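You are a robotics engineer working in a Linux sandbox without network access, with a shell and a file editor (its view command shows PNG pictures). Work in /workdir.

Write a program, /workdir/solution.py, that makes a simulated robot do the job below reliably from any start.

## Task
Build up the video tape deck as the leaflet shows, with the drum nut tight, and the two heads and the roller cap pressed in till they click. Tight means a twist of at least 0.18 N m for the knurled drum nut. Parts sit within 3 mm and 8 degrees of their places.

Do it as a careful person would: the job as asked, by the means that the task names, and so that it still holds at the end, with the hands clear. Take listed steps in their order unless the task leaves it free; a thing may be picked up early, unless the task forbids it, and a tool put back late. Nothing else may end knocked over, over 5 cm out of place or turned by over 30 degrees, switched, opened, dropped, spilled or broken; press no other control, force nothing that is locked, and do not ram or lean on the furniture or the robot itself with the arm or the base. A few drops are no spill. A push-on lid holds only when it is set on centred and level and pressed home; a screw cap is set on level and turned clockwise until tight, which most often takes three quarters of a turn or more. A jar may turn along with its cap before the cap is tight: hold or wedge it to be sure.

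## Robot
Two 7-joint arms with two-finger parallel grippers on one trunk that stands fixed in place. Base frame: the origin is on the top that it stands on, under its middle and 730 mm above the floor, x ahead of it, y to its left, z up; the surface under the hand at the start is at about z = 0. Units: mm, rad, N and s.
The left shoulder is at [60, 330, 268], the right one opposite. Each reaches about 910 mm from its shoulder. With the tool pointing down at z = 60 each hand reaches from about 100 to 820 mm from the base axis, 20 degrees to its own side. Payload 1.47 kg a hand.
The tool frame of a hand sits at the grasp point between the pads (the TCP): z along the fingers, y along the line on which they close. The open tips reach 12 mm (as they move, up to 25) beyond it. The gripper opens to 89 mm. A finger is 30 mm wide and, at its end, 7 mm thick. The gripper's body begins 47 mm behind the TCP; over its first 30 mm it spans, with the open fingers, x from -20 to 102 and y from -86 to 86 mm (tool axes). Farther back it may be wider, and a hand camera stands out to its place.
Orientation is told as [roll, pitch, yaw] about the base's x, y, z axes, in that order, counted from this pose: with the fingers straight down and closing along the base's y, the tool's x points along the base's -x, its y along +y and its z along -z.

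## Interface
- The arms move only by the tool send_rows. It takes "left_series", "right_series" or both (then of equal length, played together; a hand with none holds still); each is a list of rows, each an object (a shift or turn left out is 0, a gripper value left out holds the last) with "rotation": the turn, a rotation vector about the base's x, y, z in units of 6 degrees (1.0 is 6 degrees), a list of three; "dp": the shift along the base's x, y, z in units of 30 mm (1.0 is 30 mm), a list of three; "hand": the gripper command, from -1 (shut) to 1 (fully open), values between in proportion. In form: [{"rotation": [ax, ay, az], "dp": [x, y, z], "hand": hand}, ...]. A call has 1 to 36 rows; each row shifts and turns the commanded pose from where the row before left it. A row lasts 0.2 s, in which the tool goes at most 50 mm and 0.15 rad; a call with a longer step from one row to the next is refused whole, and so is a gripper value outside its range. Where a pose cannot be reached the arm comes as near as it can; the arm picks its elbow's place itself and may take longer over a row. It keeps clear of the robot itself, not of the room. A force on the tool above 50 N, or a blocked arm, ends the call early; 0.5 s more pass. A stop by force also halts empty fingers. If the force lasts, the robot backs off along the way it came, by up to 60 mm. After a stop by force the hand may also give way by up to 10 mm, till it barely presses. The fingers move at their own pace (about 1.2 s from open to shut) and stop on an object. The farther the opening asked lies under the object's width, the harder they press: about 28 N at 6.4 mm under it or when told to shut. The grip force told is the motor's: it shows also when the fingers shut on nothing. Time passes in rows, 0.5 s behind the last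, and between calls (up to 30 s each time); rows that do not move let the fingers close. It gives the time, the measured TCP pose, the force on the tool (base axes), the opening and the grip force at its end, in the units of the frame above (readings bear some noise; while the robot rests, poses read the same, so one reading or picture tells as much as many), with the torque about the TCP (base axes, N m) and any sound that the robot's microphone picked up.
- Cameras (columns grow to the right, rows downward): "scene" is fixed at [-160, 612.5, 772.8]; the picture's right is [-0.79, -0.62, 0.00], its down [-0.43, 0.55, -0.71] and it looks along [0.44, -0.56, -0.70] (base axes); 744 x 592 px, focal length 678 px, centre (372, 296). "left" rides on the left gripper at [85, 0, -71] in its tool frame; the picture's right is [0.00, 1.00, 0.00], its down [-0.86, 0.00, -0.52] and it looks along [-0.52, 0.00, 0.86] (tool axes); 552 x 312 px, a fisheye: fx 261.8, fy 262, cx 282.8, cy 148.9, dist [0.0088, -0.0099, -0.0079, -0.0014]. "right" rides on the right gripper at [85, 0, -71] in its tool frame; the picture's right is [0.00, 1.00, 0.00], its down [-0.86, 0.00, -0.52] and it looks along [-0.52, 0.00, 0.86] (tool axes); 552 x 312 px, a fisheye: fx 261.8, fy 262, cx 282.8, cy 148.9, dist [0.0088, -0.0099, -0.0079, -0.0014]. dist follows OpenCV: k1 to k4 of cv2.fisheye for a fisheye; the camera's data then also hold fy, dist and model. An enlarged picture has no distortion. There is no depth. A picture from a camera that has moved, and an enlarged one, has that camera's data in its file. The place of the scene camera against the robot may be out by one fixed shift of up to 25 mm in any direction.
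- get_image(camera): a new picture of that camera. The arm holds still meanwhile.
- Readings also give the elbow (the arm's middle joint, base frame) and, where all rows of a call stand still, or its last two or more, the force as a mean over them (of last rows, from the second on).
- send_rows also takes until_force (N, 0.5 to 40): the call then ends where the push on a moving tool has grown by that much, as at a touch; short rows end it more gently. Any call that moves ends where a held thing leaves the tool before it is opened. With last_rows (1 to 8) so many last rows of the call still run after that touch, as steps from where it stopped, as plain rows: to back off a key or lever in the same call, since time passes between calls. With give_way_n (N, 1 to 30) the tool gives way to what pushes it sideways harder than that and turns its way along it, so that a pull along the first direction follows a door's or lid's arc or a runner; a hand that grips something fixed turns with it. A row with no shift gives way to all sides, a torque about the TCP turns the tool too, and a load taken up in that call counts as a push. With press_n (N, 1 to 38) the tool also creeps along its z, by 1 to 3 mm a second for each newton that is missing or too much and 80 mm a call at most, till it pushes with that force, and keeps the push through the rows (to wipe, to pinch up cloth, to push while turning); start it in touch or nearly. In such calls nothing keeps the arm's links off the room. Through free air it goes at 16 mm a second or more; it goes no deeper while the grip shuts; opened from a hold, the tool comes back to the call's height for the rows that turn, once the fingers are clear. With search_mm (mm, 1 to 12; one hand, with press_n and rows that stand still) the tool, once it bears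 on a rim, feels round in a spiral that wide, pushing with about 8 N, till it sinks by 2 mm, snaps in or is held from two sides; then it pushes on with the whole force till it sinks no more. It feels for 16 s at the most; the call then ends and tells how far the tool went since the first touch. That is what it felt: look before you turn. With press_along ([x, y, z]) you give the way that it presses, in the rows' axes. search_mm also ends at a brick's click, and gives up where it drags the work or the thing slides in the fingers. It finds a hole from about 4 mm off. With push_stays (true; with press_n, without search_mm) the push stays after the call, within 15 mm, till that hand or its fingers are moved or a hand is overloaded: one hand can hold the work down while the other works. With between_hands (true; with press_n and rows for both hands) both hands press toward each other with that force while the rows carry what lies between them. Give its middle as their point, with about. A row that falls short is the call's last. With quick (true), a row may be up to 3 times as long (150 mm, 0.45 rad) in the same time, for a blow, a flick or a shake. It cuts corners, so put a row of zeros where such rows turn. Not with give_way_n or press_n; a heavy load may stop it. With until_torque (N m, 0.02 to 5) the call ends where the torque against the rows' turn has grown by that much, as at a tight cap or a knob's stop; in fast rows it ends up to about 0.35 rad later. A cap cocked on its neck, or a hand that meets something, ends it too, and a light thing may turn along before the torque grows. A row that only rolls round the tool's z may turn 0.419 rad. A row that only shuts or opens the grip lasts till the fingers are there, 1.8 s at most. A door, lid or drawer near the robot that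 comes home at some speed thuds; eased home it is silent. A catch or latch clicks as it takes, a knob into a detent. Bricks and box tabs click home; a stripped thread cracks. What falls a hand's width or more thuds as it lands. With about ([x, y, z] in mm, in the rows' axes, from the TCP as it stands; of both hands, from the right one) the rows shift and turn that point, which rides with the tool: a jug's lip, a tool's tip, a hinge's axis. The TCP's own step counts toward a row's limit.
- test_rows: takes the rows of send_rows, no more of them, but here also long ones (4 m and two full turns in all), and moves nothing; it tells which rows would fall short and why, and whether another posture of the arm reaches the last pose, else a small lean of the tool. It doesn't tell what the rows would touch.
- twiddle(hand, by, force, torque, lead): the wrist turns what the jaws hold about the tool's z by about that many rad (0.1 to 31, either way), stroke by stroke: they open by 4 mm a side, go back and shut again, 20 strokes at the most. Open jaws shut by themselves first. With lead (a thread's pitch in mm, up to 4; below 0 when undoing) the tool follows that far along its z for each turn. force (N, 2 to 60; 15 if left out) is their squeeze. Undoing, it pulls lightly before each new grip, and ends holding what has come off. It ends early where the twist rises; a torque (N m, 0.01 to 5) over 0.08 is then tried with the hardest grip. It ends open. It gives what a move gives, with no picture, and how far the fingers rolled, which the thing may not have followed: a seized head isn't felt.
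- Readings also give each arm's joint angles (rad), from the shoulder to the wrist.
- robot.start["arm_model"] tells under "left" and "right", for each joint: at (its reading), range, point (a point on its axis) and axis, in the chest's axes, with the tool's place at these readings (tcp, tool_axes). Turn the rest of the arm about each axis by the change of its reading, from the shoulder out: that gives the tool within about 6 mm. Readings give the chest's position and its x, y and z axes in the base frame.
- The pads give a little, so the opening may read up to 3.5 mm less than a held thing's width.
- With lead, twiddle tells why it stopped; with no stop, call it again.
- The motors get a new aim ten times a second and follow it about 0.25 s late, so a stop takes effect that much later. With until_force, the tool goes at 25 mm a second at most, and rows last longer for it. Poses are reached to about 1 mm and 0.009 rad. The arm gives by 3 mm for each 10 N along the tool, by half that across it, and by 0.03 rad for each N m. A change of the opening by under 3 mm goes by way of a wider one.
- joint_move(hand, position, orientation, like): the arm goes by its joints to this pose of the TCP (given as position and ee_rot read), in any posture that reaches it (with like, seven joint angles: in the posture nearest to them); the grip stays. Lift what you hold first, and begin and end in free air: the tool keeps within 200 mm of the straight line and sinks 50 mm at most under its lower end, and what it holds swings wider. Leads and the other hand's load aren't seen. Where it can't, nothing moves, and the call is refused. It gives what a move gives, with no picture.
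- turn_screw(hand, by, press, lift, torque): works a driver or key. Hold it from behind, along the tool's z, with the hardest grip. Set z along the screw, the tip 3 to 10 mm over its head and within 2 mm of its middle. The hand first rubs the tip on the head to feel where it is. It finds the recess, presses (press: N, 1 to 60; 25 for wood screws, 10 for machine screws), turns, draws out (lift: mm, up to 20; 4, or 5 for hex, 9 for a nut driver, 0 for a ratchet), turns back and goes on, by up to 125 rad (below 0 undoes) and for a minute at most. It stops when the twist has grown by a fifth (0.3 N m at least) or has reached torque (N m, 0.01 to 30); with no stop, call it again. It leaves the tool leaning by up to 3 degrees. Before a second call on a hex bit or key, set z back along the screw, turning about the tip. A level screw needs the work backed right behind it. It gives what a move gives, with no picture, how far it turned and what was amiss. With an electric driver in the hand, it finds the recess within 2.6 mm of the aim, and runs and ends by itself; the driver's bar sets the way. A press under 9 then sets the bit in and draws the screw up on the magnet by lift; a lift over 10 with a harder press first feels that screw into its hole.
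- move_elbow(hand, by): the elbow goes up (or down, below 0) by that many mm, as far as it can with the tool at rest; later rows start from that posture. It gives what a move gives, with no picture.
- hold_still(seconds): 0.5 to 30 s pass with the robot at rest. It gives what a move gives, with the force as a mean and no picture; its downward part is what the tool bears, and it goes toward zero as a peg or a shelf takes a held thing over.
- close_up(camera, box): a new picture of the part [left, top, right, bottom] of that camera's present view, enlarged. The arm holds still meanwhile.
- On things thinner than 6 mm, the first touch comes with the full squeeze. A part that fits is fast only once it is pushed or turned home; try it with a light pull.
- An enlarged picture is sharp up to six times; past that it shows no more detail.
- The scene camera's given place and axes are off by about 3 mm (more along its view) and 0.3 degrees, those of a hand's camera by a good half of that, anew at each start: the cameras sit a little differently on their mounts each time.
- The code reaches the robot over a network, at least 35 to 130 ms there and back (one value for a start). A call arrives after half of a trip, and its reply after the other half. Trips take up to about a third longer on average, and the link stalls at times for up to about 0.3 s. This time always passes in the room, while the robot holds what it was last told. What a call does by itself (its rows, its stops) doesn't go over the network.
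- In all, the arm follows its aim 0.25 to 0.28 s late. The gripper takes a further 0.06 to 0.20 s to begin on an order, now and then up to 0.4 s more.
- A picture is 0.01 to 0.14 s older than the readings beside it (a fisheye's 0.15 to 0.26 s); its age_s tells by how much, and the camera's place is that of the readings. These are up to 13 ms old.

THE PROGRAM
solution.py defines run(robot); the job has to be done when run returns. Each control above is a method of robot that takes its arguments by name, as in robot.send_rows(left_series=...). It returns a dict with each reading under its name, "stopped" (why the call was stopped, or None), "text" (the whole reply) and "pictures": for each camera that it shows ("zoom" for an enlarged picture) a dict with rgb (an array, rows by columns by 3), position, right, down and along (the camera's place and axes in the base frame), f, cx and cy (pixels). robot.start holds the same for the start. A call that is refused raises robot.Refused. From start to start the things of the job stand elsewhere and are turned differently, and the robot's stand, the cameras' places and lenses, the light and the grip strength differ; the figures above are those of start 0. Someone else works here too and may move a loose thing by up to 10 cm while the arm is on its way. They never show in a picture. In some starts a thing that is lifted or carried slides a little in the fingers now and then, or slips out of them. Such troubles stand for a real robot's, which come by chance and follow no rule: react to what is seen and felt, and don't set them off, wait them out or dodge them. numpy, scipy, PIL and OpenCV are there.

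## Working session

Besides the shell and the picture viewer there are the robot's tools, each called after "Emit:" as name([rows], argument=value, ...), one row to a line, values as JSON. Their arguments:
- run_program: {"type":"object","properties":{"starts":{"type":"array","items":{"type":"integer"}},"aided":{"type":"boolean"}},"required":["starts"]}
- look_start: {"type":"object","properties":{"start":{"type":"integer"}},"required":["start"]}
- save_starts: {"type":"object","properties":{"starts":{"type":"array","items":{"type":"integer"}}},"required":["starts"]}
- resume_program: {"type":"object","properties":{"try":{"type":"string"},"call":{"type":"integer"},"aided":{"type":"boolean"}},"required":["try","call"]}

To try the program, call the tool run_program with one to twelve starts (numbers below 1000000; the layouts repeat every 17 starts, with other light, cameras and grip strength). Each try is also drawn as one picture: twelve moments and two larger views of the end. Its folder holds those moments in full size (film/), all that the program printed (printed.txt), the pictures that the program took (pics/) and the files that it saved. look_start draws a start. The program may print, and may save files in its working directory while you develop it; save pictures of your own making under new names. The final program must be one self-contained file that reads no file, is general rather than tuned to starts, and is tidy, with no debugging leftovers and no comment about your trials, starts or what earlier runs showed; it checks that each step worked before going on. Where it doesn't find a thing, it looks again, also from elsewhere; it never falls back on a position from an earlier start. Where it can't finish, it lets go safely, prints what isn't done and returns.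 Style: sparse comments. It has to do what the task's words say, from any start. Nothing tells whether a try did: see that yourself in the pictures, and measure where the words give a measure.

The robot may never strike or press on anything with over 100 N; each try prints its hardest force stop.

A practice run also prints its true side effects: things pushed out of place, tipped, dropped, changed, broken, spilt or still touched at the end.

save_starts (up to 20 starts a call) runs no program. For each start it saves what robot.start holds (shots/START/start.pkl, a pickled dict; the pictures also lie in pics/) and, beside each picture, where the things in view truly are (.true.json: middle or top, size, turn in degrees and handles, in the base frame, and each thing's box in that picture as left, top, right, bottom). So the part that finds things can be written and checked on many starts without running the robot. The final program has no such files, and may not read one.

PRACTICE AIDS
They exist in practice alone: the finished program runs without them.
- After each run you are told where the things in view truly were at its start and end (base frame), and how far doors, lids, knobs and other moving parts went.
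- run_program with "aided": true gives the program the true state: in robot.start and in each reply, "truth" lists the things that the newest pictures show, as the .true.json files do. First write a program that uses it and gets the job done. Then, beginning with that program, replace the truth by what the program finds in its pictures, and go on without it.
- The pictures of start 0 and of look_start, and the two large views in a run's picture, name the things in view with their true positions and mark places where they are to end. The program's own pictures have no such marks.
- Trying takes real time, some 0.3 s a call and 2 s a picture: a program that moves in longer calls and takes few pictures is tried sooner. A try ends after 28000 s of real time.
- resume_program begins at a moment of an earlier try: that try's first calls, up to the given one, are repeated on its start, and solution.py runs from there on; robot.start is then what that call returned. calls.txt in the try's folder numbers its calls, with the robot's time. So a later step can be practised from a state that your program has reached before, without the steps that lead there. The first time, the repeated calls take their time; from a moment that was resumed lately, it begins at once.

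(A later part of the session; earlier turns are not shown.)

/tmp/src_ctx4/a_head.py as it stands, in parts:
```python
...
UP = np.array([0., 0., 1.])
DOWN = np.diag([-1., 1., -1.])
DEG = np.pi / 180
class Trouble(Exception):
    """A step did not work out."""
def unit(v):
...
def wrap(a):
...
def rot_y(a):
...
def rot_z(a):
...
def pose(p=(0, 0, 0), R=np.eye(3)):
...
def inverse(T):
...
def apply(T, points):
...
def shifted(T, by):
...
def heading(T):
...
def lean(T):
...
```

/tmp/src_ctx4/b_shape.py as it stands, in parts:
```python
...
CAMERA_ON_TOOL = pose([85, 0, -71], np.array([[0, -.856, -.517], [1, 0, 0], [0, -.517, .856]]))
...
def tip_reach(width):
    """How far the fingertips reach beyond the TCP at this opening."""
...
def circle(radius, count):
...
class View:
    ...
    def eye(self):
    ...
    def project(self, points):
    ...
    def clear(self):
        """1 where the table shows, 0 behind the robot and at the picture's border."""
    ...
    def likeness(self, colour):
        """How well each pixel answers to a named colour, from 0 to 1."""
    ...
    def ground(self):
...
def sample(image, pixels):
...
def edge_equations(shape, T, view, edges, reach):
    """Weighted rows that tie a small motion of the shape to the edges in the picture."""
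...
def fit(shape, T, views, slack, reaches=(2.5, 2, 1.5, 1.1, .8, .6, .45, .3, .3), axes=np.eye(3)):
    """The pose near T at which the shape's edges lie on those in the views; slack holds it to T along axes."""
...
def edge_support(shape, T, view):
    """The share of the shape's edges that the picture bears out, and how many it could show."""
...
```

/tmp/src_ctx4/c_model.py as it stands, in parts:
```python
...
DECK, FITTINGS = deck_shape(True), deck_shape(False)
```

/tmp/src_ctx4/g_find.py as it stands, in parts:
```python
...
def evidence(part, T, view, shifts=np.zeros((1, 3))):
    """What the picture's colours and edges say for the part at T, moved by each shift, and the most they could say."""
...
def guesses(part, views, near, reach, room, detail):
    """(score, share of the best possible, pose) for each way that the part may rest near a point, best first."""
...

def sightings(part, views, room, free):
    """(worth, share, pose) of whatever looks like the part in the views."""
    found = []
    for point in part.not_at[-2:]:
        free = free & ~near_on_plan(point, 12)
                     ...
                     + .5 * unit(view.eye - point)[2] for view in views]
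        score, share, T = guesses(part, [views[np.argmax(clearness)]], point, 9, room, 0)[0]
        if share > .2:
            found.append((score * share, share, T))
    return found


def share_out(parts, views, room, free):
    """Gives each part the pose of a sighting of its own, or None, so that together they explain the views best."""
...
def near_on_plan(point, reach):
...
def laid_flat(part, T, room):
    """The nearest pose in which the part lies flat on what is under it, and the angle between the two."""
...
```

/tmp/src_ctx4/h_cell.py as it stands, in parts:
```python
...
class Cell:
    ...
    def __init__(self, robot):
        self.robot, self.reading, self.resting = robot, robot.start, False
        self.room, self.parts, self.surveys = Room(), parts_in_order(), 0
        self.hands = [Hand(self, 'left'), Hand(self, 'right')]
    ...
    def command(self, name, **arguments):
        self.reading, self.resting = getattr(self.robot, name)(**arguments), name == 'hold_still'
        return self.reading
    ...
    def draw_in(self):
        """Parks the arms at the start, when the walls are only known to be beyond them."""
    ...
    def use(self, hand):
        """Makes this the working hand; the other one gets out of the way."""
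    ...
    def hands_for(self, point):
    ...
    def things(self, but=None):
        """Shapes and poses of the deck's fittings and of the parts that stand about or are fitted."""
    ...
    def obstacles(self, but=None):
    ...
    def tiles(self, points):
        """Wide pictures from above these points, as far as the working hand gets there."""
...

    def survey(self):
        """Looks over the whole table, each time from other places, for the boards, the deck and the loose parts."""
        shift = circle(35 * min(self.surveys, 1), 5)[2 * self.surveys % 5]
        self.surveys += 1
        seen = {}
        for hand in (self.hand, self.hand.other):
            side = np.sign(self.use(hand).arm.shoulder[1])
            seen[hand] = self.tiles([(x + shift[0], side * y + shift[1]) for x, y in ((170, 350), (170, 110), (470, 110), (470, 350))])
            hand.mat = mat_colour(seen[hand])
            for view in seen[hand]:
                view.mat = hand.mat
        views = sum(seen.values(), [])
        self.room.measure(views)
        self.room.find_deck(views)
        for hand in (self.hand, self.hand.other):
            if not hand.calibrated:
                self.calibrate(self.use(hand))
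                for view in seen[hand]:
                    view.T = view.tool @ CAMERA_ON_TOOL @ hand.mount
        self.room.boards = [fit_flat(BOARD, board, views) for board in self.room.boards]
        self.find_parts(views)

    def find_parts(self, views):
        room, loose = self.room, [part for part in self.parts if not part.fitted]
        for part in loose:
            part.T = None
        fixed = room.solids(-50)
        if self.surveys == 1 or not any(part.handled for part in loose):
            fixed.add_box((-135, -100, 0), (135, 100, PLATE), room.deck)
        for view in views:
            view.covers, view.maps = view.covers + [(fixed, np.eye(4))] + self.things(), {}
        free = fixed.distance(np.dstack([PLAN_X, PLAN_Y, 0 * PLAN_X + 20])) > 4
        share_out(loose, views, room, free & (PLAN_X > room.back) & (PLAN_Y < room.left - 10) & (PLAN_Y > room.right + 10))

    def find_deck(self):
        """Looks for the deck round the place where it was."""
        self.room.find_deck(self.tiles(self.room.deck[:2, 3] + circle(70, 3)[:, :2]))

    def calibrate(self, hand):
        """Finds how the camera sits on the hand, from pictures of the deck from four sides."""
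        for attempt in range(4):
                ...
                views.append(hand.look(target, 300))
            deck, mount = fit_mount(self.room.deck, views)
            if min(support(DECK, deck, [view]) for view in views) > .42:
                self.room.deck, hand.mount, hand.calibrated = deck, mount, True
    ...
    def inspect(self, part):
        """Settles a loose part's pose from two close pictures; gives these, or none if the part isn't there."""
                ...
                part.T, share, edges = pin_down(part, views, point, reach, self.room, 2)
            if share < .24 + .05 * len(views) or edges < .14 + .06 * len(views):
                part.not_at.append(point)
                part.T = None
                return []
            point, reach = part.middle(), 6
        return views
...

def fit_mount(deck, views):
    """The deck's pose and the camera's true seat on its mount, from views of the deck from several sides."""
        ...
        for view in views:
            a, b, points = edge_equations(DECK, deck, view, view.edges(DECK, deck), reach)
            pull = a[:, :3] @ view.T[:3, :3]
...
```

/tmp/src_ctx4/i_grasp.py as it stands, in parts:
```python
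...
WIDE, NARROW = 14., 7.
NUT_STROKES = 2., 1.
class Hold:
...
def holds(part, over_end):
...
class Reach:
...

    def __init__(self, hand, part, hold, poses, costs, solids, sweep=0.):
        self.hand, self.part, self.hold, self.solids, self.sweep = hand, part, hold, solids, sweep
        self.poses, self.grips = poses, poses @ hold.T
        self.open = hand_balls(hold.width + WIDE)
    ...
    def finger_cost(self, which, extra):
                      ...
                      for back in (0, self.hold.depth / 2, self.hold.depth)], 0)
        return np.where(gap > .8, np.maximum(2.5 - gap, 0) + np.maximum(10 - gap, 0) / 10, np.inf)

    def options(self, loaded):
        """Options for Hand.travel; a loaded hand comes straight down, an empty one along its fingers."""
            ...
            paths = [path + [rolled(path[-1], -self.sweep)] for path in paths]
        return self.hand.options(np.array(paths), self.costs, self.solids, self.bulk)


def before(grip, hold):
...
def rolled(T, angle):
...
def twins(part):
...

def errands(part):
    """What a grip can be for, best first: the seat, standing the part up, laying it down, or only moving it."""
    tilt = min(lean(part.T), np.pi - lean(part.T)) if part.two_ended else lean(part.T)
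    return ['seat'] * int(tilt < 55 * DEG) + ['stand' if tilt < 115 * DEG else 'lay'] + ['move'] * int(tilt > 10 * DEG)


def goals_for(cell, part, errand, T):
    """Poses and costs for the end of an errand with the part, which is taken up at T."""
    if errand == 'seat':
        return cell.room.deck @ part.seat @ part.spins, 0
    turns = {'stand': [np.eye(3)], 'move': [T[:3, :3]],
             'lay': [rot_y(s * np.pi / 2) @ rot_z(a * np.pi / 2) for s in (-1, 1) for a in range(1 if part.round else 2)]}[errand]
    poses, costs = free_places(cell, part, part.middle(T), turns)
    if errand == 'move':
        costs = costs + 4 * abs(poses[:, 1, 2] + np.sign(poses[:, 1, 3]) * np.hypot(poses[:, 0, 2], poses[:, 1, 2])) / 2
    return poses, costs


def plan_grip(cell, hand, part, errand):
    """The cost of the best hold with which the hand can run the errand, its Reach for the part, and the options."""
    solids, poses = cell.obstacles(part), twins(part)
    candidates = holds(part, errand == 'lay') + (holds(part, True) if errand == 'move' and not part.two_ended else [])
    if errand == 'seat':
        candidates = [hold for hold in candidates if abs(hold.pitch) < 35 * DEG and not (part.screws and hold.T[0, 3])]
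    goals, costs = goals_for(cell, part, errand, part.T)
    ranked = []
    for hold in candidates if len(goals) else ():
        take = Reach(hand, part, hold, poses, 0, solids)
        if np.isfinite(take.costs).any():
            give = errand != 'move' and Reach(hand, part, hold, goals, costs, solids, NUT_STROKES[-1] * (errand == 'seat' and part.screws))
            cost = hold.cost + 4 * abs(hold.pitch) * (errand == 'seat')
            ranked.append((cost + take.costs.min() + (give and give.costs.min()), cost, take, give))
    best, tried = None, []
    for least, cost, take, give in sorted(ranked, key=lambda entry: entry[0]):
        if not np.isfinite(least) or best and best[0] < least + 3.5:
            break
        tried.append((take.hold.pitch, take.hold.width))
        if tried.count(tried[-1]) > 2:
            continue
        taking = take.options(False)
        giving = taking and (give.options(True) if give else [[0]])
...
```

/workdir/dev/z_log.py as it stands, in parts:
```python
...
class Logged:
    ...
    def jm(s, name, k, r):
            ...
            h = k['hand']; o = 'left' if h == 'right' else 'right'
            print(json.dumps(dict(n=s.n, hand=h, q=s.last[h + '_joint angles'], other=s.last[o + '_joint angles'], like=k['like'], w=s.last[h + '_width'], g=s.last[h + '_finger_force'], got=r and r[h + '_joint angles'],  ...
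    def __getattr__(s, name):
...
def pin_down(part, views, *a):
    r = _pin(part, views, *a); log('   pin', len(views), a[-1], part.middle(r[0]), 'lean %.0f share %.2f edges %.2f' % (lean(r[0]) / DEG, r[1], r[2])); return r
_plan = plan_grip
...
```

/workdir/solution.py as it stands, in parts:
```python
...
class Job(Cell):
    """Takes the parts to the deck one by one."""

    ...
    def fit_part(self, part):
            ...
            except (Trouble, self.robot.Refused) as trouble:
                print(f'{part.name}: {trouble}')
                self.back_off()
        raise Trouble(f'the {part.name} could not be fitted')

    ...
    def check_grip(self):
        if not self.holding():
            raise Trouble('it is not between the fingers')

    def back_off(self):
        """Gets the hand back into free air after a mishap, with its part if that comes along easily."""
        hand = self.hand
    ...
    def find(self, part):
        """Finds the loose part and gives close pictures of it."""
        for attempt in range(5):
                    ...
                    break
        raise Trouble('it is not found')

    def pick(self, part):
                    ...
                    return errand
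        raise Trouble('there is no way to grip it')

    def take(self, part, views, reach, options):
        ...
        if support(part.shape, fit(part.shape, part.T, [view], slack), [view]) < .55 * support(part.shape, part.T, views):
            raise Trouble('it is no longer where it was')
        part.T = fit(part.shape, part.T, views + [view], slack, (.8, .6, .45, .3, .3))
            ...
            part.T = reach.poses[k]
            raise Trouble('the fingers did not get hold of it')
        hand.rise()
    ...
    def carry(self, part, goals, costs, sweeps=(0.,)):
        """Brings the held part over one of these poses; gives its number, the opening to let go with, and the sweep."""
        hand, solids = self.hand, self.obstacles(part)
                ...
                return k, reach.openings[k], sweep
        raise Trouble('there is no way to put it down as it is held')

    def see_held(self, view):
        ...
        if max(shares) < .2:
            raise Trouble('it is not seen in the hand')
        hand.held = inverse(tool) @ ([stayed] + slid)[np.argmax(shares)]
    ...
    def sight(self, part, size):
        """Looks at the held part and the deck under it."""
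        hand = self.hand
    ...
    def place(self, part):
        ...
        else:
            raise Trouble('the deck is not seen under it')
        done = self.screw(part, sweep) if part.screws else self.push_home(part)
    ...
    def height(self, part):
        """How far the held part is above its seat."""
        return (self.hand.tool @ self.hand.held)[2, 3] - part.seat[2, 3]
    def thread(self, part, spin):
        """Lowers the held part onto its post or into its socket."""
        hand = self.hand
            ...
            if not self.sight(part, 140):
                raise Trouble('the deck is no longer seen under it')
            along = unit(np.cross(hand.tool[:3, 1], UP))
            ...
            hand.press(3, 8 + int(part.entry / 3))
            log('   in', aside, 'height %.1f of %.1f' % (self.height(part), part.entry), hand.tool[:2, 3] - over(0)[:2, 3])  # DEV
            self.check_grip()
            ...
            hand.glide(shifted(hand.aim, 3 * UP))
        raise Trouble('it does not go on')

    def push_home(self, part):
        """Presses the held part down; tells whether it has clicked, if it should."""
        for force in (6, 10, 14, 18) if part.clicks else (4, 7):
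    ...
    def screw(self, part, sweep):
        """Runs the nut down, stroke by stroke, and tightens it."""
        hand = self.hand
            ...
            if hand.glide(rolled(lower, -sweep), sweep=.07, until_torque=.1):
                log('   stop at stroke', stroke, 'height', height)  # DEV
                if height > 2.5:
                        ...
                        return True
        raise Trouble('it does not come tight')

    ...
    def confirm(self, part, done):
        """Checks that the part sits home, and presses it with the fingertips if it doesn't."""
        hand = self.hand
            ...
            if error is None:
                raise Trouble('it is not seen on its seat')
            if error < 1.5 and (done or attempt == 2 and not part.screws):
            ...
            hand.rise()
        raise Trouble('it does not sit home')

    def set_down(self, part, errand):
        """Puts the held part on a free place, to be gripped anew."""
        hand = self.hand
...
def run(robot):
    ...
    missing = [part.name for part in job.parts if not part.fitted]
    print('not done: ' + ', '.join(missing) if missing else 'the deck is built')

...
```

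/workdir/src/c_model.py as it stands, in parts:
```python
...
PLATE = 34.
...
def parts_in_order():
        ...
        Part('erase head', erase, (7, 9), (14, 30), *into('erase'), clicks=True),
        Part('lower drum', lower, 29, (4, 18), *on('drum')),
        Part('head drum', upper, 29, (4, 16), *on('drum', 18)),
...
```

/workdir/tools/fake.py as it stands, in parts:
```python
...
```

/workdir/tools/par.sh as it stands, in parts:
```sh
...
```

```bash
cd /workdir && python3 - <<'E'
def sub(f, a, b):
    s = open(f).read()
    assert s.count(a) == 1, (f, a[:60], s.count(a))
    open(f, 'w').write(s.replace(a, b))

f='src/g_find.py'
sub(f,'''def sightings(part, views, room, free):''','''def stands_free(part, T, view, room):
    """How much of what shows round the part is table, board or deck, as it is for a real one."""
    ring = view.project(part.middle(T) + circle(part.bulk + 8, 24))[None]
    bare = sample(view.ground(), ring)
    if PLATE in room.levels(part.middle(T), part.bulk + 8):
        bare = np.maximum(bare, sample(view.likeness('plate'), ring))
    shown = sample(view.clear(), ring)
    return ((bare * shown).sum() + 1) / (shown.sum() + 2)


def sightings(part, views, room, free):''')
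sub(f,"part.not_at[-2:]","part.not_at[-4:]")
sub(f,"""        score, share, T = guesses(part, [views[np.argmax(clearness)]], point, 9, room, 0)[0]
        if share > .2:
            found.append((score * share, share, T))
""","""        view = views[np.argmax(clearness)]
        score, share, T = guesses(part, [view], point, 9, room, 0)[0]
        if share > .2:
            share *= min(stands_free(part, T, view, room) / .5, 1)
            found.append((score * share, share, T))
""")

f='src/h_cell.py'
sub(f,"self.room, self.parts, self.surveys = Room(), parts_in_order(), 0","self.room, self.parts, self.surveys, self.overview = Room(), parts_in_order(), 0, []")
s=open(f).read()
a=s.index("    def survey(self"); b=s.index("    def find_deck(self")
s=s[:a]+'''    def survey(self):
        """Looks over the whole table, each time from other places, for the boards, the deck and the loose parts."""
        shift = circle(35 * min(self.surveys, 1), 5)[2 * self.surveys % 5]
        points = [(170, 350), (170, 110), (470, 110), (470, 350)] + [(640, 340)] * min(self.surveys, 1)
        self.surveys += 1
        seen = {}
        for hand in (self.hand, self.hand.other):
            side = np.sign(self.use(hand).arm.shoulder[1])
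            seen[hand] = self.tiles([(x + shift[0], side * y + shift[1]) for x, y in points])
            if not hand.calibrated:
                hand.mat = mat_colour(seen[hand])
            for view in seen[hand]:
                view.mat = hand.mat
        views = sum(seen.values(), [])
        if self.room.deck is None:
            self.room.measure(views)
        self.room.find_deck(views)
        for hand in (self.hand, self.hand.other):
            if not hand.calibrated:
                self.calibrate(self.use(hand))
                for view in seen[hand]:
                    view.T = view.tool @ CAMERA_ON_TOOL @ hand.mount
        self.room.find_boards(views)
        self.overview = views
        self.find_parts([part for part in self.parts if not part.fitted])

    def find_parts(self, sought):
        """Looks for these parts in the latest wide pictures."""
        room = self.room
        for part in sought:
            part.T = None
        fixed = room.solids(-50)
        if not any(part.handled for part in sought):
            fixed.add_box((-135, -100, 0), (135, 100, PLATE), room.deck)
        for view in self.overview:
            view.covers, view.maps = view.covers[:1] + [(fixed, np.eye(4))] + self.things(), {}
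        free = (fixed.distance(np.dstack([PLAN_X, PLAN_Y, 0 * PLAN_X + 20])) > 4) & (PLAN_X > room.back)
        for part in self.parts:
            if part.T is not None and not part.fitted:
                free &= ~near_on_plan(part.middle(), part.radius)
        share_out(sought, self.overview, room, free & (PLAN_Y < room.left - 10) & (PLAN_Y > room.right + 10))

    def search(self, part, attempt):
        """Looks for a part: round where it was lost, then all over the table; in between, for the next best sighting."""
        if attempt < 2 and part.lost_at is not None:
            if attempt == 0:
                self.use(self.hands_for(part.lost_at)[0])
                self.overview = self.tiles(part.lost_at[:2] + circle(45, 2)[:, :2])
            self.find_parts([part])
        elif attempt % 3 == 2 or not self.overview:
            self.survey()
        else:
            self.find_parts([part])

'''+s[b:]
open(f,'w').write(s)
sub(f,"min(support(DECK, deck, [view]) for view in views) > .42","min(support(self.room.assembly, deck, [view]) for view in views) > .42")
sub(f,"fit_mount(self.room.deck, views)","fit_mount(self.room.assembly, self.room.deck, views)")
sub(f,"def fit_mount(deck, views):","def fit_mount(shape, deck, views):")
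sub(f,"edge_equations(DECK, deck, view, view.edges(DECK, deck), reach)","edge_equations(shape, deck, view, view.edges(shape, deck), reach)")
sub(f,"""            if share < .24 + .05 * len(views) or edges < .14 + .06 * len(views):
                part.not_at.append(point)
                part.T = None
                return []
""","""            needed = part.crisp * (.2 + .2 * len(views)) * max(1 - .03 * len(part.not_at), .75)
            if share < .24 + .05 * len(views) or edges < needed or stands_free(part, part.T, views[0], self.room) < .25:
                part.not_at.append(point)
                part.lose(point)
                return []
""")

f='src/i_grasp.py'
sub(f,"""    def __init__(self, hand, part, hold, poses, costs, solids, sweep=0.):
        self.hand, self.part, self.hold, self.solids, self.sweep = hand, part, hold, solids, sweep
""","""    def __init__(self, hand, part, hold, poses, costs, solids, sweep=0., leeway=0.):
        self.hand, self.part, self.hold, self.solids, self.sweep, self.leeway = hand, part, hold, solids, sweep, leeway
""")
sub(f,"np.where(gap > .8, np.maximum(2.5","np.where(gap > .8 - self.leeway, np.maximum(2.5")
sub(f,"    def options(self, loaded):","    def options(self, loaded, toll):")
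sub(f,"self.costs, self.solids, self.bulk)\n","self.costs, self.solids, self.bulk, toll)\n")
s=open(f).read()
a=s.index("def errands(part)")
s=s[:a]+'''def errands(part):
    """What a grip can be for, with a cost: the seat, standing the part up, laying it down, or only moving it."""
    tilt = min(lean(part.T), np.pi - lean(part.T)) if part.two_ended else lean(part.T)
    detour = 4 + 3 * part.moves
    return ([('seat', 0)] * int(tilt < 55 * DEG) + [('stand' if tilt < 115 * DEG else 'lay', detour)]
            + [('move', detour + 7)] * int(tilt > 10 * DEG))


def goals_for(cell, part, errand):
    """Poses and costs for the end of an errand with the part."""
    if errand == 'seat':
        return cell.room.deck @ part.seat @ part.spins, 0
    if errand == 'back':
        return part.T[None], 0
    turns = {'stand': [np.eye(3)], 'move': [part.T[:3, :3]],
             'lay': [rot_y(s * np.pi / 2) @ rot_z(a * np.pi / 2) for s in (-1, 1) for a in range(1 if part.round else 2)]}[errand]
    poses, costs = free_places(cell, part, part.middle(), turns)
    if errand == 'move':
        costs = costs + 4 * abs(poses[:, 1, 2] + np.sign(poses[:, 1, 3]) * np.hypot(poses[:, 0, 2], poses[:, 1, 2])) / 2
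    return poses, costs


def doubts(hand, part, grips):
    """A cost for each of these tool poses that grows with every failed grip like it."""
    cost = np.zeros(len(grips))
    for by, T in part.failed_grips:
        angle = np.arccos(np.clip(((grips[:, :3, :3] * T[:3, :3]).sum((1, 2)) - 1) / 2, -1, 1))
        cost += 4 * (by is hand) * (np.linalg.norm(grips[:, :3, 3] - T[:3, 3], axis=1) < 30) * np.exp(-(angle / .7) ** 2)
    return cost


def paired_options(take, give):
    """Options for taking the part, each costed together with the best way of putting it down from there."""
    taking = take.options(False, take.hand.toll())
    if not taking or not give:
        return taking
    giving = give.options(True, effort(taking[0][2], True))
    if not giving:
        return []
    if giving[0][0] + effort(taking[0][2], True)(giving[0][2]) > give.costs.min() + 3:
        easiest = give.options(True, lambda q: 0) or giving
        taking, giving = taking + take.options(False, effort(easiest[0][2], True)), giving + easiest
    costs, _, postures = (np.array(column) for column in zip(*giving))
    return [(cost + (costs + effort(q, True)(postures)).min(), k, q) for cost, k, q in taking]


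def plan_grip(cell, hand, part, errand):
    """The cost of the best hold with which the hand can run the errand, its Reach for the part, and the options."""
    solids, poses = cell.obstacles(part), twins(part)
    candidates = holds(part, errand == 'lay') + (holds(part, True) if errand == 'move' and not part.two_ended else [])
    if errand == 'seat':
        candidates = [hold for hold in candidates if abs(hold.pitch) < 35 * DEG and not (part.screws and hold.T[0, 3])]
    goals, costs = goals_for(cell, part, errand)
    sweep = NUT_STROKES[-1] * (errand == 'seat' and part.screws)
    ranked = []
    for hold in candidates if len(goals) else ():
        take = Reach(hand, part, hold, poses, doubts(hand, part, poses @ hold.T), solids)
        if np.isfinite(take.costs).any():
            give = errand != 'move' and Reach(hand, part, hold, goals, costs, solids, sweep)
            cost = hold.cost + 4 * abs(hold.pitch) * (errand == 'seat')
            ranked.append((cost + take.costs.min() + (give and give.costs.min()), cost, take, give))
    best, tried = (np.inf, None, []), []
    for least, cost, take, give in sorted(ranked, key=lambda entry: entry[0]):
        if best[0] <= least + 3.5:
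            break
        tried.append((take.hold.pitch, take.hold.width))
        options = paired_options(take, give) if tried.count(tried[-1]) < 3 else []
        if options:
            best = min(best, (cost + with_toll(options, hand.toll())[0][0], take, options), key=lambda plan: plan[0])
    return best
'''
open(f,'w').write(s)
E
cat > src/j_job.py <<'E'
# ---------------------------------------------------------------- the job

NUDGES = (0, 0), (0, 0), (.8, 0), (-.8, 0), (0, .7), (0, -.7), (1.6, 0), (-1.6, 0)
NUT_PITCH, NUT_TORQUES = 1.25, (.27, .22, .2)
FALLBACKS = {'seat': ['seat', 'seat', 'stand'], 'stand': ['stand', 'move'], 'lay': ['lay', 'move'], 'move': ['move']}


class Job(Cell):
    """Takes the parts to the deck one by one."""

    def __init__(self, robot):
        super().__init__(robot)
        self.errands = []

    def build(self):
        self.draw_in()
        for _ in range(3):
            for part in self.parts:
                if not part.fitted:
                    self.fit_part(part)
            if self.check_deck():
                return

    def fit_part(self, part):
        for _ in range(16):
            try:
                if self.holding():
                    self.run_errand(part)
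                else:
                    self.pick(part)
                if part.fitted:
                    return
            except (Trouble, self.robot.Refused) as trouble:
                print(f'{part.name}: {trouble}')
                self.back_off()
        raise Trouble(f'the {part.name} could not be fitted')

    def run_errand(self, part):
        errand = self.errands.pop(0) if self.errands else 'back'
        if errand == 'seat':
            self.place(part)
        else:
            self.set_down(part, errand)

    def finish(self):
        """Puts down what is still held, and takes the hands clear."""
        for step in (self.put_back, self.put_straight_down, self.park_both):
            try:
                step()
            except (Trouble, self.robot.Refused) as trouble:
                print(trouble)
                self.back_off()

    def put_back(self):
        if self.holding():
            self.set_down(self.hand.part, 'back')

    def put_straight_down(self):
        hand = self.hand
        if self.holding():
            hand.glide(shifted(hand.aim, -UP * hand.aim[2, 3]), 5, until_force=3)
            self.let_go(hand.width + 10)
            hand.rise()

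    def holding(self):
        hand = self.hand
        if hand.part and abs(hand.width + 1.5 - hand.hold.width) > 4.5:
            hand.part.lose(hand.tool[:3, 3])
            hand.part = None
        return hand.part is not None

    def check_grip(self):
        if not self.holding():
            raise Trouble('it is not between the fingers')

    def back_off(self):
        """Gets the hand back into free air after a mishap, with its part if that comes along easily."""
        hand = self.hand
        self.command('hold_still', seconds=1.5)
        for attempt in range(3):
            if not self.holding() and hand.read('finger_force') > 5:
                hand.grip(min(hand.width + 10, 89))
            try:
                return hand.rise()
            except Trouble:
                if self.holding() and attempt:
                    self.let_go(hand.width + 10)

    def let_go(self, opening):
        hand = self.hand
        hand.part.T, hand.part = hand.tool @ hand.held, None
        hand.grip(opening)

    def find(self, part):
        """Finds the loose part and gives close pictures of it."""
        for attempt in range(-1, 10):
            if part.T is None and attempt >= 0:
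                self.search(part, attempt)
            for hand in self.hands_for(part.middle()) if part.T is not None else ():
                try:
                    self.use(hand)
                    views = self.inspect(part)
                except Trouble:
                    continue
                if views:
                    return views
                break
            else:
                part.T = None
        raise Trouble('it is not found')

    def pick(self, part):
        """Takes the part up with the hand and hold that serve best."""
        views = self.find(part)
        if self.on_seat(part):
            return self.confirm(part, not part.clicks)
        hands = self.hands_for(part.middle())
        choices = [(cost + 1.5 * k, errand, hand) for errand, cost in errands(part) for k, hand in enumerate(hands)]
        best = np.inf, None
        for extra, errand, hand in sorted(choices, key=lambda choice: choice[0]):
            if best[0] > extra + 6:
                cost, *plan = plan_grip(self, self.use(hand), part, errand)
                best = min(best, (cost + extra, (errand, hand, plan)), key=lambda choice: choice[0])
        if not best[1]:
            raise Trouble('there is no way to grip it')
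        errand, hand, plan = best[1]
        self.errands = list(FALLBACKS[errand])
        self.use(hand)
        self.take(part, views, *plan)

    def on_seat(self, part):
        off = part.middle() - part.middle(self.room.deck @ part.seat)
        return not part.screws and np.hypot(*off[:2]) < 2 and off[2] < 4 and min(lean(part.T), np.pi - lean(part.T)) < .1

    def take(self, part, views, reach, options):
        hand, hold = self.hand, reach.hold
        hand.grip(hold.width + WIDE)
        part.failed_grips.append((hand, reach.grips[min(options, key=lambda option: option[0])[1]]))
        k = hand.travel(options)
        part.T, part.failed_grips[-1] = reach.poses[k], (hand, reach.grips[k])
        if reach.openings[k] < hold.width + WIDE:
            hand.grip(reach.openings[k])
        hand.creep(before(part.T @ hold.T, hold))
        view = hand.look(part.middle(), 3 * part.bulk + 30)
        flat = laid_flat(part, part.T, self.room)[1] < .01
        slack = [1, 1, .05, .001, .001, .001 if part.round else .03] if flat else [1, 1, 1, .03, .03, .03]
        if support(part.shape, fit(part.shape, part.T, [view], slack), [view]) < .55 * support(part.shape, part.T, views):
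            raise Trouble('it is no longer where it was')
        part.T = fit(part.shape, part.T, views + [view], slack, (.8, .6, .45, .3, .3))
        hand.settle(before(part.T @ hold.T, hold), 1)
        part.handled = True
        hand.creep(part.T @ hold.T)
        hand.grip(0)
        if abs(hand.width + 1.5 - hold.width) > 4.5:
            raise Trouble('the fingers did not get hold of it')
        middle, R = apply(inverse(hand.tool), part.middle()) * [1, 0, 1], hold.T[:3, :3].T
        hand.part, hand.hold, hand.held = part, hold, pose(middle - R[:, 2] * part.height / 2, R)
        part.not_at, part.failed_grips = [], part.failed_grips[:-1]
        hand.rise()
        self.check_grip()

    def carry(self, part, goals, costs, sweeps=(0.,)):
        """Brings the held part over one of these poses; gives its number, the opening to let go with, and the sweep."""
        hand, solids = self.hand, self.obstacles(part)
        hold = Hold(part, inverse(hand.held), hand.hold.width, 0, 0)
        choices = []
        for extra, sweep in enumerate(sweeps if len(goals) else ()):
            reach = Reach(hand, part, hold, goals, costs, solids, sweep, 6)
            options = reach.options(True, hand.toll())
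            if options:
                choices.append((with_toll(options, hand.toll())[0][0] + 4 * extra, reach, options))
        if not choices:
            raise Trouble('there is no way to put it down as it is held')
        _, reach, options = min(choices, key=lambda choice: choice[0])
        k = hand.travel(options)
        self.check_grip()
        return k, reach.openings[k], reach.sweep

    def see_held(self, view):
        """Corrects the part's pose in the hand, as it may have slid along the pads; tells whether it is seen."""
        hand = self.hand
        part, tool = hand.part, hand.tool
        stayed = fit(part.shape, tool @ hand.held, [view], [.15, .05, 2, .002, .02, .002], (1.5, 1.1, .8, .6, .45, .3, .3), tool[:3, :3])
        slides = np.array([(x, 0, z) for x in np.arange(-8, 8.1, .8) for z in np.arange(-8, 8.1, .8)]) @ tool[:3, :3].T
        found = []
        for pitch in np.arange(-24, 25, 6) * DEG:
            T = tool @ pose(R=rot_y(pitch)) @ hand.held
            T = shifted(T, part.middle(stayed) - part.middle(T))
            score = evidence(part, T, view, slides)[0]
            found.append((score.max(), shifted(T, slides[score.argmax()])))
        slid = [fit(part.shape, T, [view], [3, .05, 3, .002, .1, .002], axes=tool[:3, :3]) for _, T in sorted(found, key=lambda f: -f[0])[:3]]
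        shares = [support(part.shape, T, [view]) * prior for T, prior in zip([stayed] + slid, (1, .85, .85, .85))]
        log('   held', rel(hand.held, inverse(tool) @ stayed, 1), [rel(hand.held, inverse(tool) @ T, 1) for T in slid[:1]], np.array(shares))  # DEV
        seen = max(shares) > .35 * part.crisp
        if seen:
            hand.held = inverse(tool) @ ([stayed] + slid)[np.argmax(shares)]
        view.covers.append((part.shape, tool @ hand.held))
        return seen

    def see_deck(self, view):
        """Corrects the deck's pose, and tells whether the picture bears it out."""
        room = self.room
        stayed = fit_flat(room.assembly, room.deck, [view], (1.5, 1.1, .8, .6, .45, .3, .3), .6)
        moved = fit_flat(room.assembly, room.deck, [view])
        (share, count), (moved_share, _) = (edge_support(room.assembly, T, view) for T in (stayed, moved))
        log('   deck', rel(room.deck, stayed), '%.2f %d' % (share, count), rel(room.deck, moved), '%.2f' % moved_share)  # DEV
        if count < 40:
            return True
        if max(share, moved_share) < .36:
            return False
        room.deck = moved if moved_share > share + .06 else stayed
        return True

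    def sight(self, part):
        """Looks at the held part and the deck under it."""
        hand = self.hand
        view = hand.look((apply(hand.tool @ hand.held, [0, 0, 0]) + apply(self.room.deck, part.seat[:3, 3])) / 2,
                         170 if self.height(part) < part.entry + 10 else 220)
        self.check_grip()
        if not self.see_held(view):
            raise Trouble('it is not seen in the hand')
        return self.see_deck(view)

    def place(self, part):
        hand = self.hand
        for _ in range(3):
            k, opening, sweep = self.carry(part, *goals_for(self, part, 'seat'), NUT_STROKES if part.screws else (0.,))
            if self.sight(part):
                self.thread(part, part.spins[k])
                break
            self.find_deck()
        else:
            raise Trouble('the deck is not seen under it')
        done = self.screw(part, sweep) if part.screws else self.push_home(part)
        self.let_go(opening)
        hand.rise()
        self.confirm(part, done)

    def height(self, part):
        """How far the held part is above its seat."""
        return (self.hand.tool @ self.hand.held)[2, 3] - part.seat[2, 3]

    def thread(self, part, spin):
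        """Lowers the held part onto its post or into its socket."""
        hand = self.hand

        def over(height):
            return shifted(self.room.deck @ part.seat @ spin @ inverse(hand.held), UP * height)

        for aside in NUDGES:
            hand.creep(over(part.entry + 6))
            if not self.sight(part):
                raise Trouble('the deck is no longer seen under it')
            along = unit(np.cross(hand.tool[:3, 1], UP))
            hand.settle(shifted(over(part.entry + 3), aside[0] * along + aside[1] * np.cross(UP, along)))
            hand.press(3, 8 + int(part.entry / 3))
            log('   in', aside, 'height %.1f of %.1f' % (self.height(part), part.entry), hand.tool[:2, 3] - over(0)[:2, 3])  # DEV
            self.check_grip()
            if self.height(part) < part.entry - 1.2:
                return
            hand.glide(shifted(hand.aim, 3 * UP))
        raise Trouble('it does not go on')

    def push_home(self, part):
        """Presses the held part down; tells whether it has clicked, if it should."""
        for force in (6, 10, 14, 18) if part.clicks else (4, 7):
            if not part.clicks and self.height(part) < 1:
                break
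            clicked = self.hand.press(force)
            log('   push', force, 'height %.1f' % self.height(part), clicked)  # DEV
            if clicked:
                return True
        return not part.clicks

    def screw(self, part, sweep):
        """Runs the nut down, stroke by stroke, and tightens it."""
        hand = self.hand
        first, start = self.height(part), hand.aim[:3, :3]
        centre = apply(self.room.deck, part.seat[:3, 3]) - start @ hand.held[:3, 3]

        def grip_anew(height):
            hand.grip(hand.hold.width + 8)
            hand.glide(pose(centre + UP * height, start), sweep=.14)
            hand.settle(pose(centre + UP * height, start), .7)
            hand.grip(0)
            self.check_grip()

        hand.glide(shifted(hand.aim, .5 * UP))
        for stroke in range(int(10 * 2 * np.pi / sweep)):
            height = max(first - stroke * sweep / (2 * np.pi) * NUT_PITCH, 0)
            if stroke:
                grip_anew(height)
            lower = pose(centre + UP * max(height - sweep / (2 * np.pi) * NUT_PITCH, 0), start)
            if hand.glide(rolled(lower, -sweep), sweep=.07, until_torque=.1):
                log('   stop at stroke', stroke, 'height', height)  # DEV
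                if height > 2.5:
                    continue
                for torque in NUT_TORQUES:
                    grip_anew(0)
                    stopped = hand.glide(rolled(hand.aim, -min(sweep, 1.2)), sweep=.035, until_torque=torque)
                    log('   tighten', torque, stopped, wrap(heading(hand.tool) - heading(pose(R=start))))  # DEV
                    if stopped:
                        return True
        raise Trouble('it does not come tight')

    def seat_error(self, part, view):
        """How far above its seat the picture shows the part, or None if it doesn't show it there."""
        seat = self.room.deck @ part.seat
        poses = [fit(part.shape, shifted(seat, UP * z), [view], [.3, .3, 5, .02, .02, .03]) for z in np.arange(0, part.entry + 1, 3.5)]
        shares = [np.divide(*evidence(part, T, view))[0] for T in poses]
        edges = [support(part.shape, T, [view]) / part.crisp for T in poses]
        k = np.argmax((np.maximum(shares, 0) + .3) * edges)
        log('   seat', rel(seat, poses[k]), 'share %.2f edges %.2f' % (shares[k], edges[k]))  # DEV
        return poses[k][2, 3] - seat[2, 3] if edges[k] > (.55 if shares[k] > .3 else .8) else None

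    def confirm(self, part, done):
        """Checks that the part sits home, and presses it with the fingertips if it doesn't."""
        hand, middle = self.hand, part.middle(self.room.deck @ part.seat)
        for attempt in range(3):
            error = self.seat_error(part, hand.look(middle, 140))
            if error is None:
                choices = [(230, a * DEG, 58 * DEG, 0) for a in range(0, 360, 20)]
                error = self.seat_error(part, self.view(middle, 140, choices, self.obstacles(part)))
            if error is None:
                raise Trouble('it is not seen on its seat')
            if error < 1.5 and (done or attempt == 2):
                return self.set_fitted(part, True)
            if part.screws:
                break
            done |= self.press_on(part, error)
        raise Trouble('it does not sit home')

    def set_fitted(self, part, fitted):
        part.fitted, part.T = fitted, self.room.deck @ part.seat
        self.room.assembly = deck_shape(True, [p for p in self.parts if p.fitted])

    def press_on(self, part, height):
        """Presses on the part's top with the shut fingers; tells whether it clicked."""
        hand = self.hand
        hand.grip(0)
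        top = apply(self.room.deck @ part.seat, [0, 0, part.height + height + tip_reach(0)])
        touches = np.array([pose(top, rot_z(heading(self.room.deck) + a * DEG) @ DOWN) for a in range(0, 360, 30)])
        solids, balls = self.obstacles(part), hand.balls()
        costs = np.maximum(5 - hand_gap(solids, balls, touches), 0)
        paths = np.array([[raised(T, balls), T] for T in touches])
        k = hand.travel(hand.options(paths, costs, solids, balls[balls[:, 3] > 12], hand.toll()))
        hand.creep(shifted(touches[k], 4 * UP))
        hand.press(3, 8)
        clicked = any(hand.press(force) for force in ((10, 16, 24, 32) if part.clicks else (6, 10)))
        hand.glide(shifted(hand.aim, 5 * UP))
        hand.grip(60)
        hand.rise()
        return clicked

    def check_deck(self):
        """Looks over the built deck; a part that doesn't show on its seat counts as not fitted."""
        room, views = self.room, []
        for azimuth in (0, 120, 240):
            choices = [(290, (azimuth + a) * DEG, e * DEG, abs(a) / 30 + (e - 66) / 12) for a in range(-60, 61, 30) for e in (66, 78, 90)]
            views.append(self.view(apply(room.deck, [0, 0, PLATE + 15]), 300, choices))
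        room.deck = fit_flat(room.assembly, room.deck, views)
        for part in self.parts:
            for view in views:
                view.covers = view.covers[:1] + self.things(part)
            T = fit(part.shape, room.deck @ part.seat, views, [.3, .3, .5, .01, .01, .02], (1, .7, .5, .4))
            log('   final', part.name, '%.2f' % (support(part.shape, T, views) / part.crisp))  # DEV
            if support(part.shape, T, views) < .4 * part.crisp and part.name != 'lower drum':
                self.set_fitted(part, False)
        return all(part.fitted for part in self.parts)

    def set_down(self, part, errand):
        """Puts the held part on a free place, to be gripped anew."""
        hand = self.hand
        goals, costs = goals_for(self, part, errand)
        k, opening, _ = self.carry(part, goals, costs)
        self.see_held(hand.look(part.middle(hand.tool @ hand.held), 3 * part.bulk + 30))
        goal = goals[k] @ inverse(hand.held)
        hand.glide(shifted(goal, 4 * UP), 5, .04, until_force=4)
        if np.linalg.norm((hand.tool - goal)[:3, 3]) > 14:
            raise Trouble('something is in its way')
        hand.press(2, 5)
        hand.glide(shifted(hand.aim, .3 * UP))
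        self.let_go(opening)
        part.moves += 1
        hand.creep(before(hand.aim, hand.hold))
        hand.rise()


def run(robot):
    job = Job(robot)
    try:
        job.build()
    except (Trouble, robot.Refused) as trouble:
        print(trouble)
    job.finish()
    missing = [part.name for part in job.parts if not part.fitted]
    print('not done: ' + ', '.join(missing) if missing else 'the deck is built')
E
cat > tools/t_plan.py <<'E'
exec(open('/workdir/tools/fake.py').read())
for k in map(int,sys.argv[1:]):
    c=Job(FakeRobot(k)); c.draw_in(); t0=time.time()
    c.room.__dict__.update(pickle.load(open(W+'out/surv%d.pkl'%k,'rb'))[0]); line=[]
    for p,g in zip(c.parts,GT[k]['parts']): p.T=g['T']
    c.find=lambda p: c.use(c.hands_for(p.middle())[0]) and []
    def take(p,views,reach,options):
        hand,hold=c.hand,reach.hold; errand=c.errands[0]
        c.s+='%s%s%.0f%s'%('' if errand=='seat' else errand,'*'*(np.sign(hand.arm.shoulder[1])!=np.sign(p.T[1,3])),with_toll(options,hand.toll())[0][0],'p%.0f'%(hold.pitch/DEG) if abs(hold.pitch)>.01 else '')
        i=hand.travel(options); p.T=reach.poses[i]; hand.part,hand.hold,hand.held=p,hold,inverse(hold.T); c.robot.r[hand.side+'_width']=hold.width
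        goals,costs=goals_for(c,p,errand); q=hand.q; m=c.robot.moves
        i,_,sw=c.carry(p,goals,costs,NUT_STROKES if p.screws and errand=='seat' else (0.,)); p.T=goals[i]
        if sw==1: c.s+='short'
        if abs(hand.q-q)[4]>2: c.s+='FLIP'
        if c.robot.moves-m>2: c.s+='m%d'%(c.robot.moves-m)
        p.moves+=1; p.fitted=errand=='seat'
    c.take=take
    for p in c.parts:
        c.s=''
        for rep in range(4):
            try: c.pick(p)
            except Trouble as e: c.s+='(%s: %s)'%(p.name,e); break
            finally: c.hand.part=None
            if p.fitted: break
            c.s+='>'
        p.fitted=True; line.append(c.s)
    print(k,' '.join(line),c.robot.moves,'%.0fs'%(time.time()-t0),flush=True)
E
time tools/par.sh tools/t_plan.py
```

```text
Traceback (most recent call last):
  File "/workdir/tools/t_plan.py", line 21, in <module>
    try: c.pick(p)
         ~~~~~~^^^
  File "/workdir/src/j_job.py", line 129, in pick
    self.take(part, views, *plan)
    ~~~~~~~~~^^^^^^^^^^^^^^^^^^^^
  File "/workdir/tools/t_plan.py", line 9, in take
    c.s+='%s%s%.0f%s'%('' if errand=='seat' else errand,'*'*(np.sign(hand.arm.shoulder[1])!=np.sign(p.T[1,3])),with_toll(options,hand.toll())[0][0],'p%.0f'%(hold.pitch/DEG) if abs(hold.pitch)>.01 else '')
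                                                        ~~~^^~~~~~~~~~~~~~~~~~~~~~~~~~~~~~~~~~~~~~~~~~~~~~~~~~
TypeError: can't multiply sequence by non-int of type 'numpy.bool'
Traceback (most recent call last):
  File "/workdir/tools/t_plan.py", line 21, in <module>
    try: c.pick(p)
         ~~~~~~^^^
  File "/workdir/src/j_job.py", line 129, in pick
    self.take(part, views, *plan)
    ~~~~~~~~~^^^^^^^^^^^^^^^^^^^^
  File "/workdir/tools/t_plan.py", line 9, in take
    c.s+='%s%s%.0f%s'%('' if errand=='seat' else errand,'*'*(np.sign(hand.arm.shoulder[1])!=np.sign(p.T[1,3])),with_toll(options,hand.toll())[0][0],'p%.0f'%(hold.pitch/DEG) if abs(hold.pitch)>.01 else '')
                                                        ~~~^^~~~~~~~~~~~~~~~~~~~~~~~~~~~~~~~~~~~~~~~~~~~~~~~~~
TypeError: can't multiply sequence by non-int of type 'numpy.bool'
real	0m14.221s
user	0m18.860s
sys	0m0.452s
```

```bash
cd /workdir && sed -i "s/'\*'\*(np.sign/'*'*int(np.sign/" tools/t_plan.py && time tools/par.sh tools/t_plan.py
```

```text
0 move2p-90>stand9p60>4 6p-15 *5p-15 2 stand*3p-15>3 4 7p-15 5p-15m4 2 3 1 2 1 7p-30 89 86s
1 5p-15m3 3m3 2 3 move6p90>stand*4p45>5 4p-15 *5 4 3 4p-15m4 (large gear: there is no way to grip it) 4 1 5 70 70s
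2 5p-15 5p-30m4 3 2 8 4p15 4m4 2 4 6p-30 2 *2m3 1 3 67 54s
4 6p-15 4 4 7p-15 5 3 4 3 5 5p-15 1 4 2 4p-30m3 75 60s
5 4p-15 4p-15 6p-15m3 3 6m3 move5p-90>stand8p-30>4m4 4m4 move3p90>move3p-90>move2p-90>move3p-90> 3p-15 6p-15m4 2m4 move5p-60>4 3m3 3m3 106 111s
6 4 move5p75>stand*9p60m3>3 1 4 8 4 4 2 4 4 2 *3 3p-15 3 91 63s
7 5p-15 5p-15 3 5p-15 4short 3 5p-15 5p15 4p-15 stand10p-45>2 3 7p-30 3 1 69 58s
8 5p-15 3 3 3 *3 3 7p-15 3 4p-15 2 4m3 2 3 4p-30m4 80 62s
10 4 4 3 5p-15 5 4 5p-15 3 5p-15 5 4p-15 *2 1 1 64 44s
11 2m3 move5p75>stand10p60>4 3 2 4 *6p-15 3 3 5p-15 *3p-30 2 4m4 3p-15 4p15 72 79s
12 stand*8p60>2 5 3 2 stand5p-15>4 stand10p-30>3 4 4 3p-15 4 1 2m3 2 4p-15 75 67s
13 2p-15 8p-15 3 3 4 4p-15 4p-15 *4p-15 move2p-90>move3p-90>move3p-90>move3p-90> 4m5 3 5 2 3 100 84s
14 5p-30 2p-15 4p-30 6 4m3 5 2 2 4 3m4 2 4 5 1 71 50s
15 *5 *5p-15 4m3 3m4 stand7p-15>3m4 3m4 *7m3 *6p-15 4p-15m4 6m5 2m3 3 5m4 2 96 72s
16 3p-15 1 1 2 stand9p-45>3 3 9p-30m4 4 3 2 5p-30 6 1 3 74 48s
real	9m28.938s
user	16m18.201s
sys	0m30.143s
```

```bash
cd /workdir && sed -i "s/\[('move', detour + 7)\]/[('move', 2 * detour + 7)]/" src/i_grasp.py && cat > /tmp/t.py <<'E'
exec(open('/workdir/tools/fake.py').read())
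for k in GT:
    print(k,[(p.name,p.middle(g['T'])[:2].round().tolist(),int(np.hypot(p.middle(g['T'])[0]-60,abs(p.middle(g['T'])[1])-330)),int(lean(g['T'])/DEG)) for p,g in zip(parts_in_order(),GT[k]['parts']) if np.hypot(p.middle(g['T'])[0]-60,abs(p.middle(g['T'])[1])-330)<135])
k=1
c=Job(FakeRobot(k)); c.draw_in()
c.room.__dict__.update(pickle.load(open(W+'out/surv%d.pkl'%k,'rb'))[0])
for p,g in zip(c.parts,GT[k]['parts']): p.T=g['T']
for p in c.parts[:10]: p.fitted=True
p=c.parts[10]; print(p.middle(),lean(p.T)/DEG,c.room.left,c.room.right)
for hand in c.hands:
    for hold in holds(p,False):
        r=Reach(hand,p,hold,twins(p),0,c.obstacles(p))
        if np.isfinite(r.costs).any() and hold.cost<.7: print(hand.side,'%.0f'%(hold.pitch/DEG),hold.T[:3,3],np.isfinite(r.costs).sum(),'%.1f'%r.costs.min(),len(r.options(False,hand.toll())))
E
python3 /tmp/t.py
```

```text
0 [('lower drum', [177.0, 366.0], 122, 0), ('drum nut', [171.0, 277.0], 123, 0)]
1 [('drum nut', [168.0, 355.0], 110, 46), ('large gear', [45.0, -456.0], 126, 0)]
2 []
4 []
5 [('clutch wheel', [165.0, -314.0], 106, 25)]
6 []
7 [('small gear', [166.0, -253.0], 131, 29)]
8 []
10 [('guide roller', [185.0, 370.0], 131, 0)]
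11 [('pinch roller', [161.0, -351.0], 103, 0), ('small gear', [179.0, -293.0], 124, 0)]
12 []
13 []
14 []
15 [('guide roller', [148.0, 257.0], 114, 0)]
16 []
[  45. -456.   10.] 0.0 445.0 -543.0
left 0 [ 0.  0. 36.] 17 0.0 0
right 0 [ 0.  0. 36.] 17 0.0 0
```

```bash
cd /workdir && cat > /tmp/t.py <<'E'
exec(open('/workdir/tools/fake.py').read())
k=1
c=Job(FakeRobot(k)); c.draw_in()
c.room.__dict__.update(pickle.load(open(W+'out/surv%d.pkl'%k,'rb'))[0])
for p,g in zip(c.parts,GT[k]['parts']): p.T=g['T']
for p in c.parts[:10]: p.fitted=True
p=c.parts[10]; hand=c.hands[1]; S=c.obstacles(p)
for hold in holds(p,False):
    r=Reach(hand,p,hold,twins(p),0,S)
    if np.isfinite(r.costs).any() and hold.cost<2.5 and abs(hold.T[0,3]+0)<99:
        ok=np.flatnonzero(np.isfinite(r.costs)); q,i=hand.arm.postures(r.grips[ok],40); sp=hand.space(S,r.bulk)
        cc,rr,link=hand.arm.balls(q,r.bulk)
        gs=(S.distance(cc[:,link>0])-rr[link>0]-LINK_PLAY[link[link>0]]).min(1)
        G=np.array([gs]+[ball_gap(cc[:,a],rr[a],cc[:,b],rr[b])-s for a,b,s in ((link < 2, link > 3, 8), (link < 4, link == 6, 8), (link < 1, link == 3, 0),(link < 1, link == 6, 33), (link == 4, (link == 6) & (rr < 35), 0))]).T
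        j=G.min(1).argmax(); o=r.options(False,hand.toll())
        print('%.0f %.1f'%(hold.pitch/DEG,hold.cost),len(q),G[j].round(),q[j],len(o), o and '%.1f'%o[0][0])
E
python3 /tmp/t.py | head -40
```

```text
0 0.7 390 [-16.   6.  10.  80. -15.  56.] [-0.38 -0.5  -0.93  3.02  2.36 -0.57  0.22] 0 []
0 1.3 384 [-19.   9.  11.  80. -14.  66.] [-0.37 -0.51 -0.96  3.02  2.33 -0.59 -1.1 ] 0 []
0 1.3 437 [-14.   9.  13.  77. -12.  52.] [-0.25 -0.57 -1.    3.04  2.26 -0.63  0.37] 0 []
0 1.9 364 [-17.   5.   5.  78. -20.  75.] [-0.36 -0.55 -1.    3.03  2.28 -0.62 -0.8 ] 0 []
0 1.9 437 [-14.  12.  16.  80.  -9.  52.] [-0.22 -0.55 -1.01  3.02  2.28 -0.62  0.37] 0 []
-15 2.0 242 [-14.  15.  15.  86. -10.  70.] [-0.71  0.49 -1.78  2.97 -2.2  -0.8   2.85] 0 []
15 2.0 365 [-16.  15.  15.  89. -10.  68.] [-0.68  0.42 -1.8   2.96 -2.26 -0.75 -0.22] 0 []
0 2.1 395 [-16.   6.   9.  80. -16.  56.] [-0.38 -0.52 -0.92  3.02  2.36 -0.6   0.22] 0 []
-15 2.2 233 [-14.  13.  13.  84. -12.  70.] [-0.67  0.51 -1.8   2.99 -2.19 -0.81  2.85] 0 []
15 2.2 452 [-16.  13.  13.  86. -12.  68.] [-0.65  0.43 -1.82  2.97 -2.24 -0.75 -0.22] 0 []
-15 2.4 236 [-14.  11.  11.  81. -14.  70.] [-0.64  0.52 -1.81  3.   -2.17 -0.82  2.85] 0 []
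15 2.4 481 [-16.  11.  11.  84. -14.  68.] [-0.61  0.45 -1.83  2.99 -2.23 -0.76 -0.22] 0 []
```

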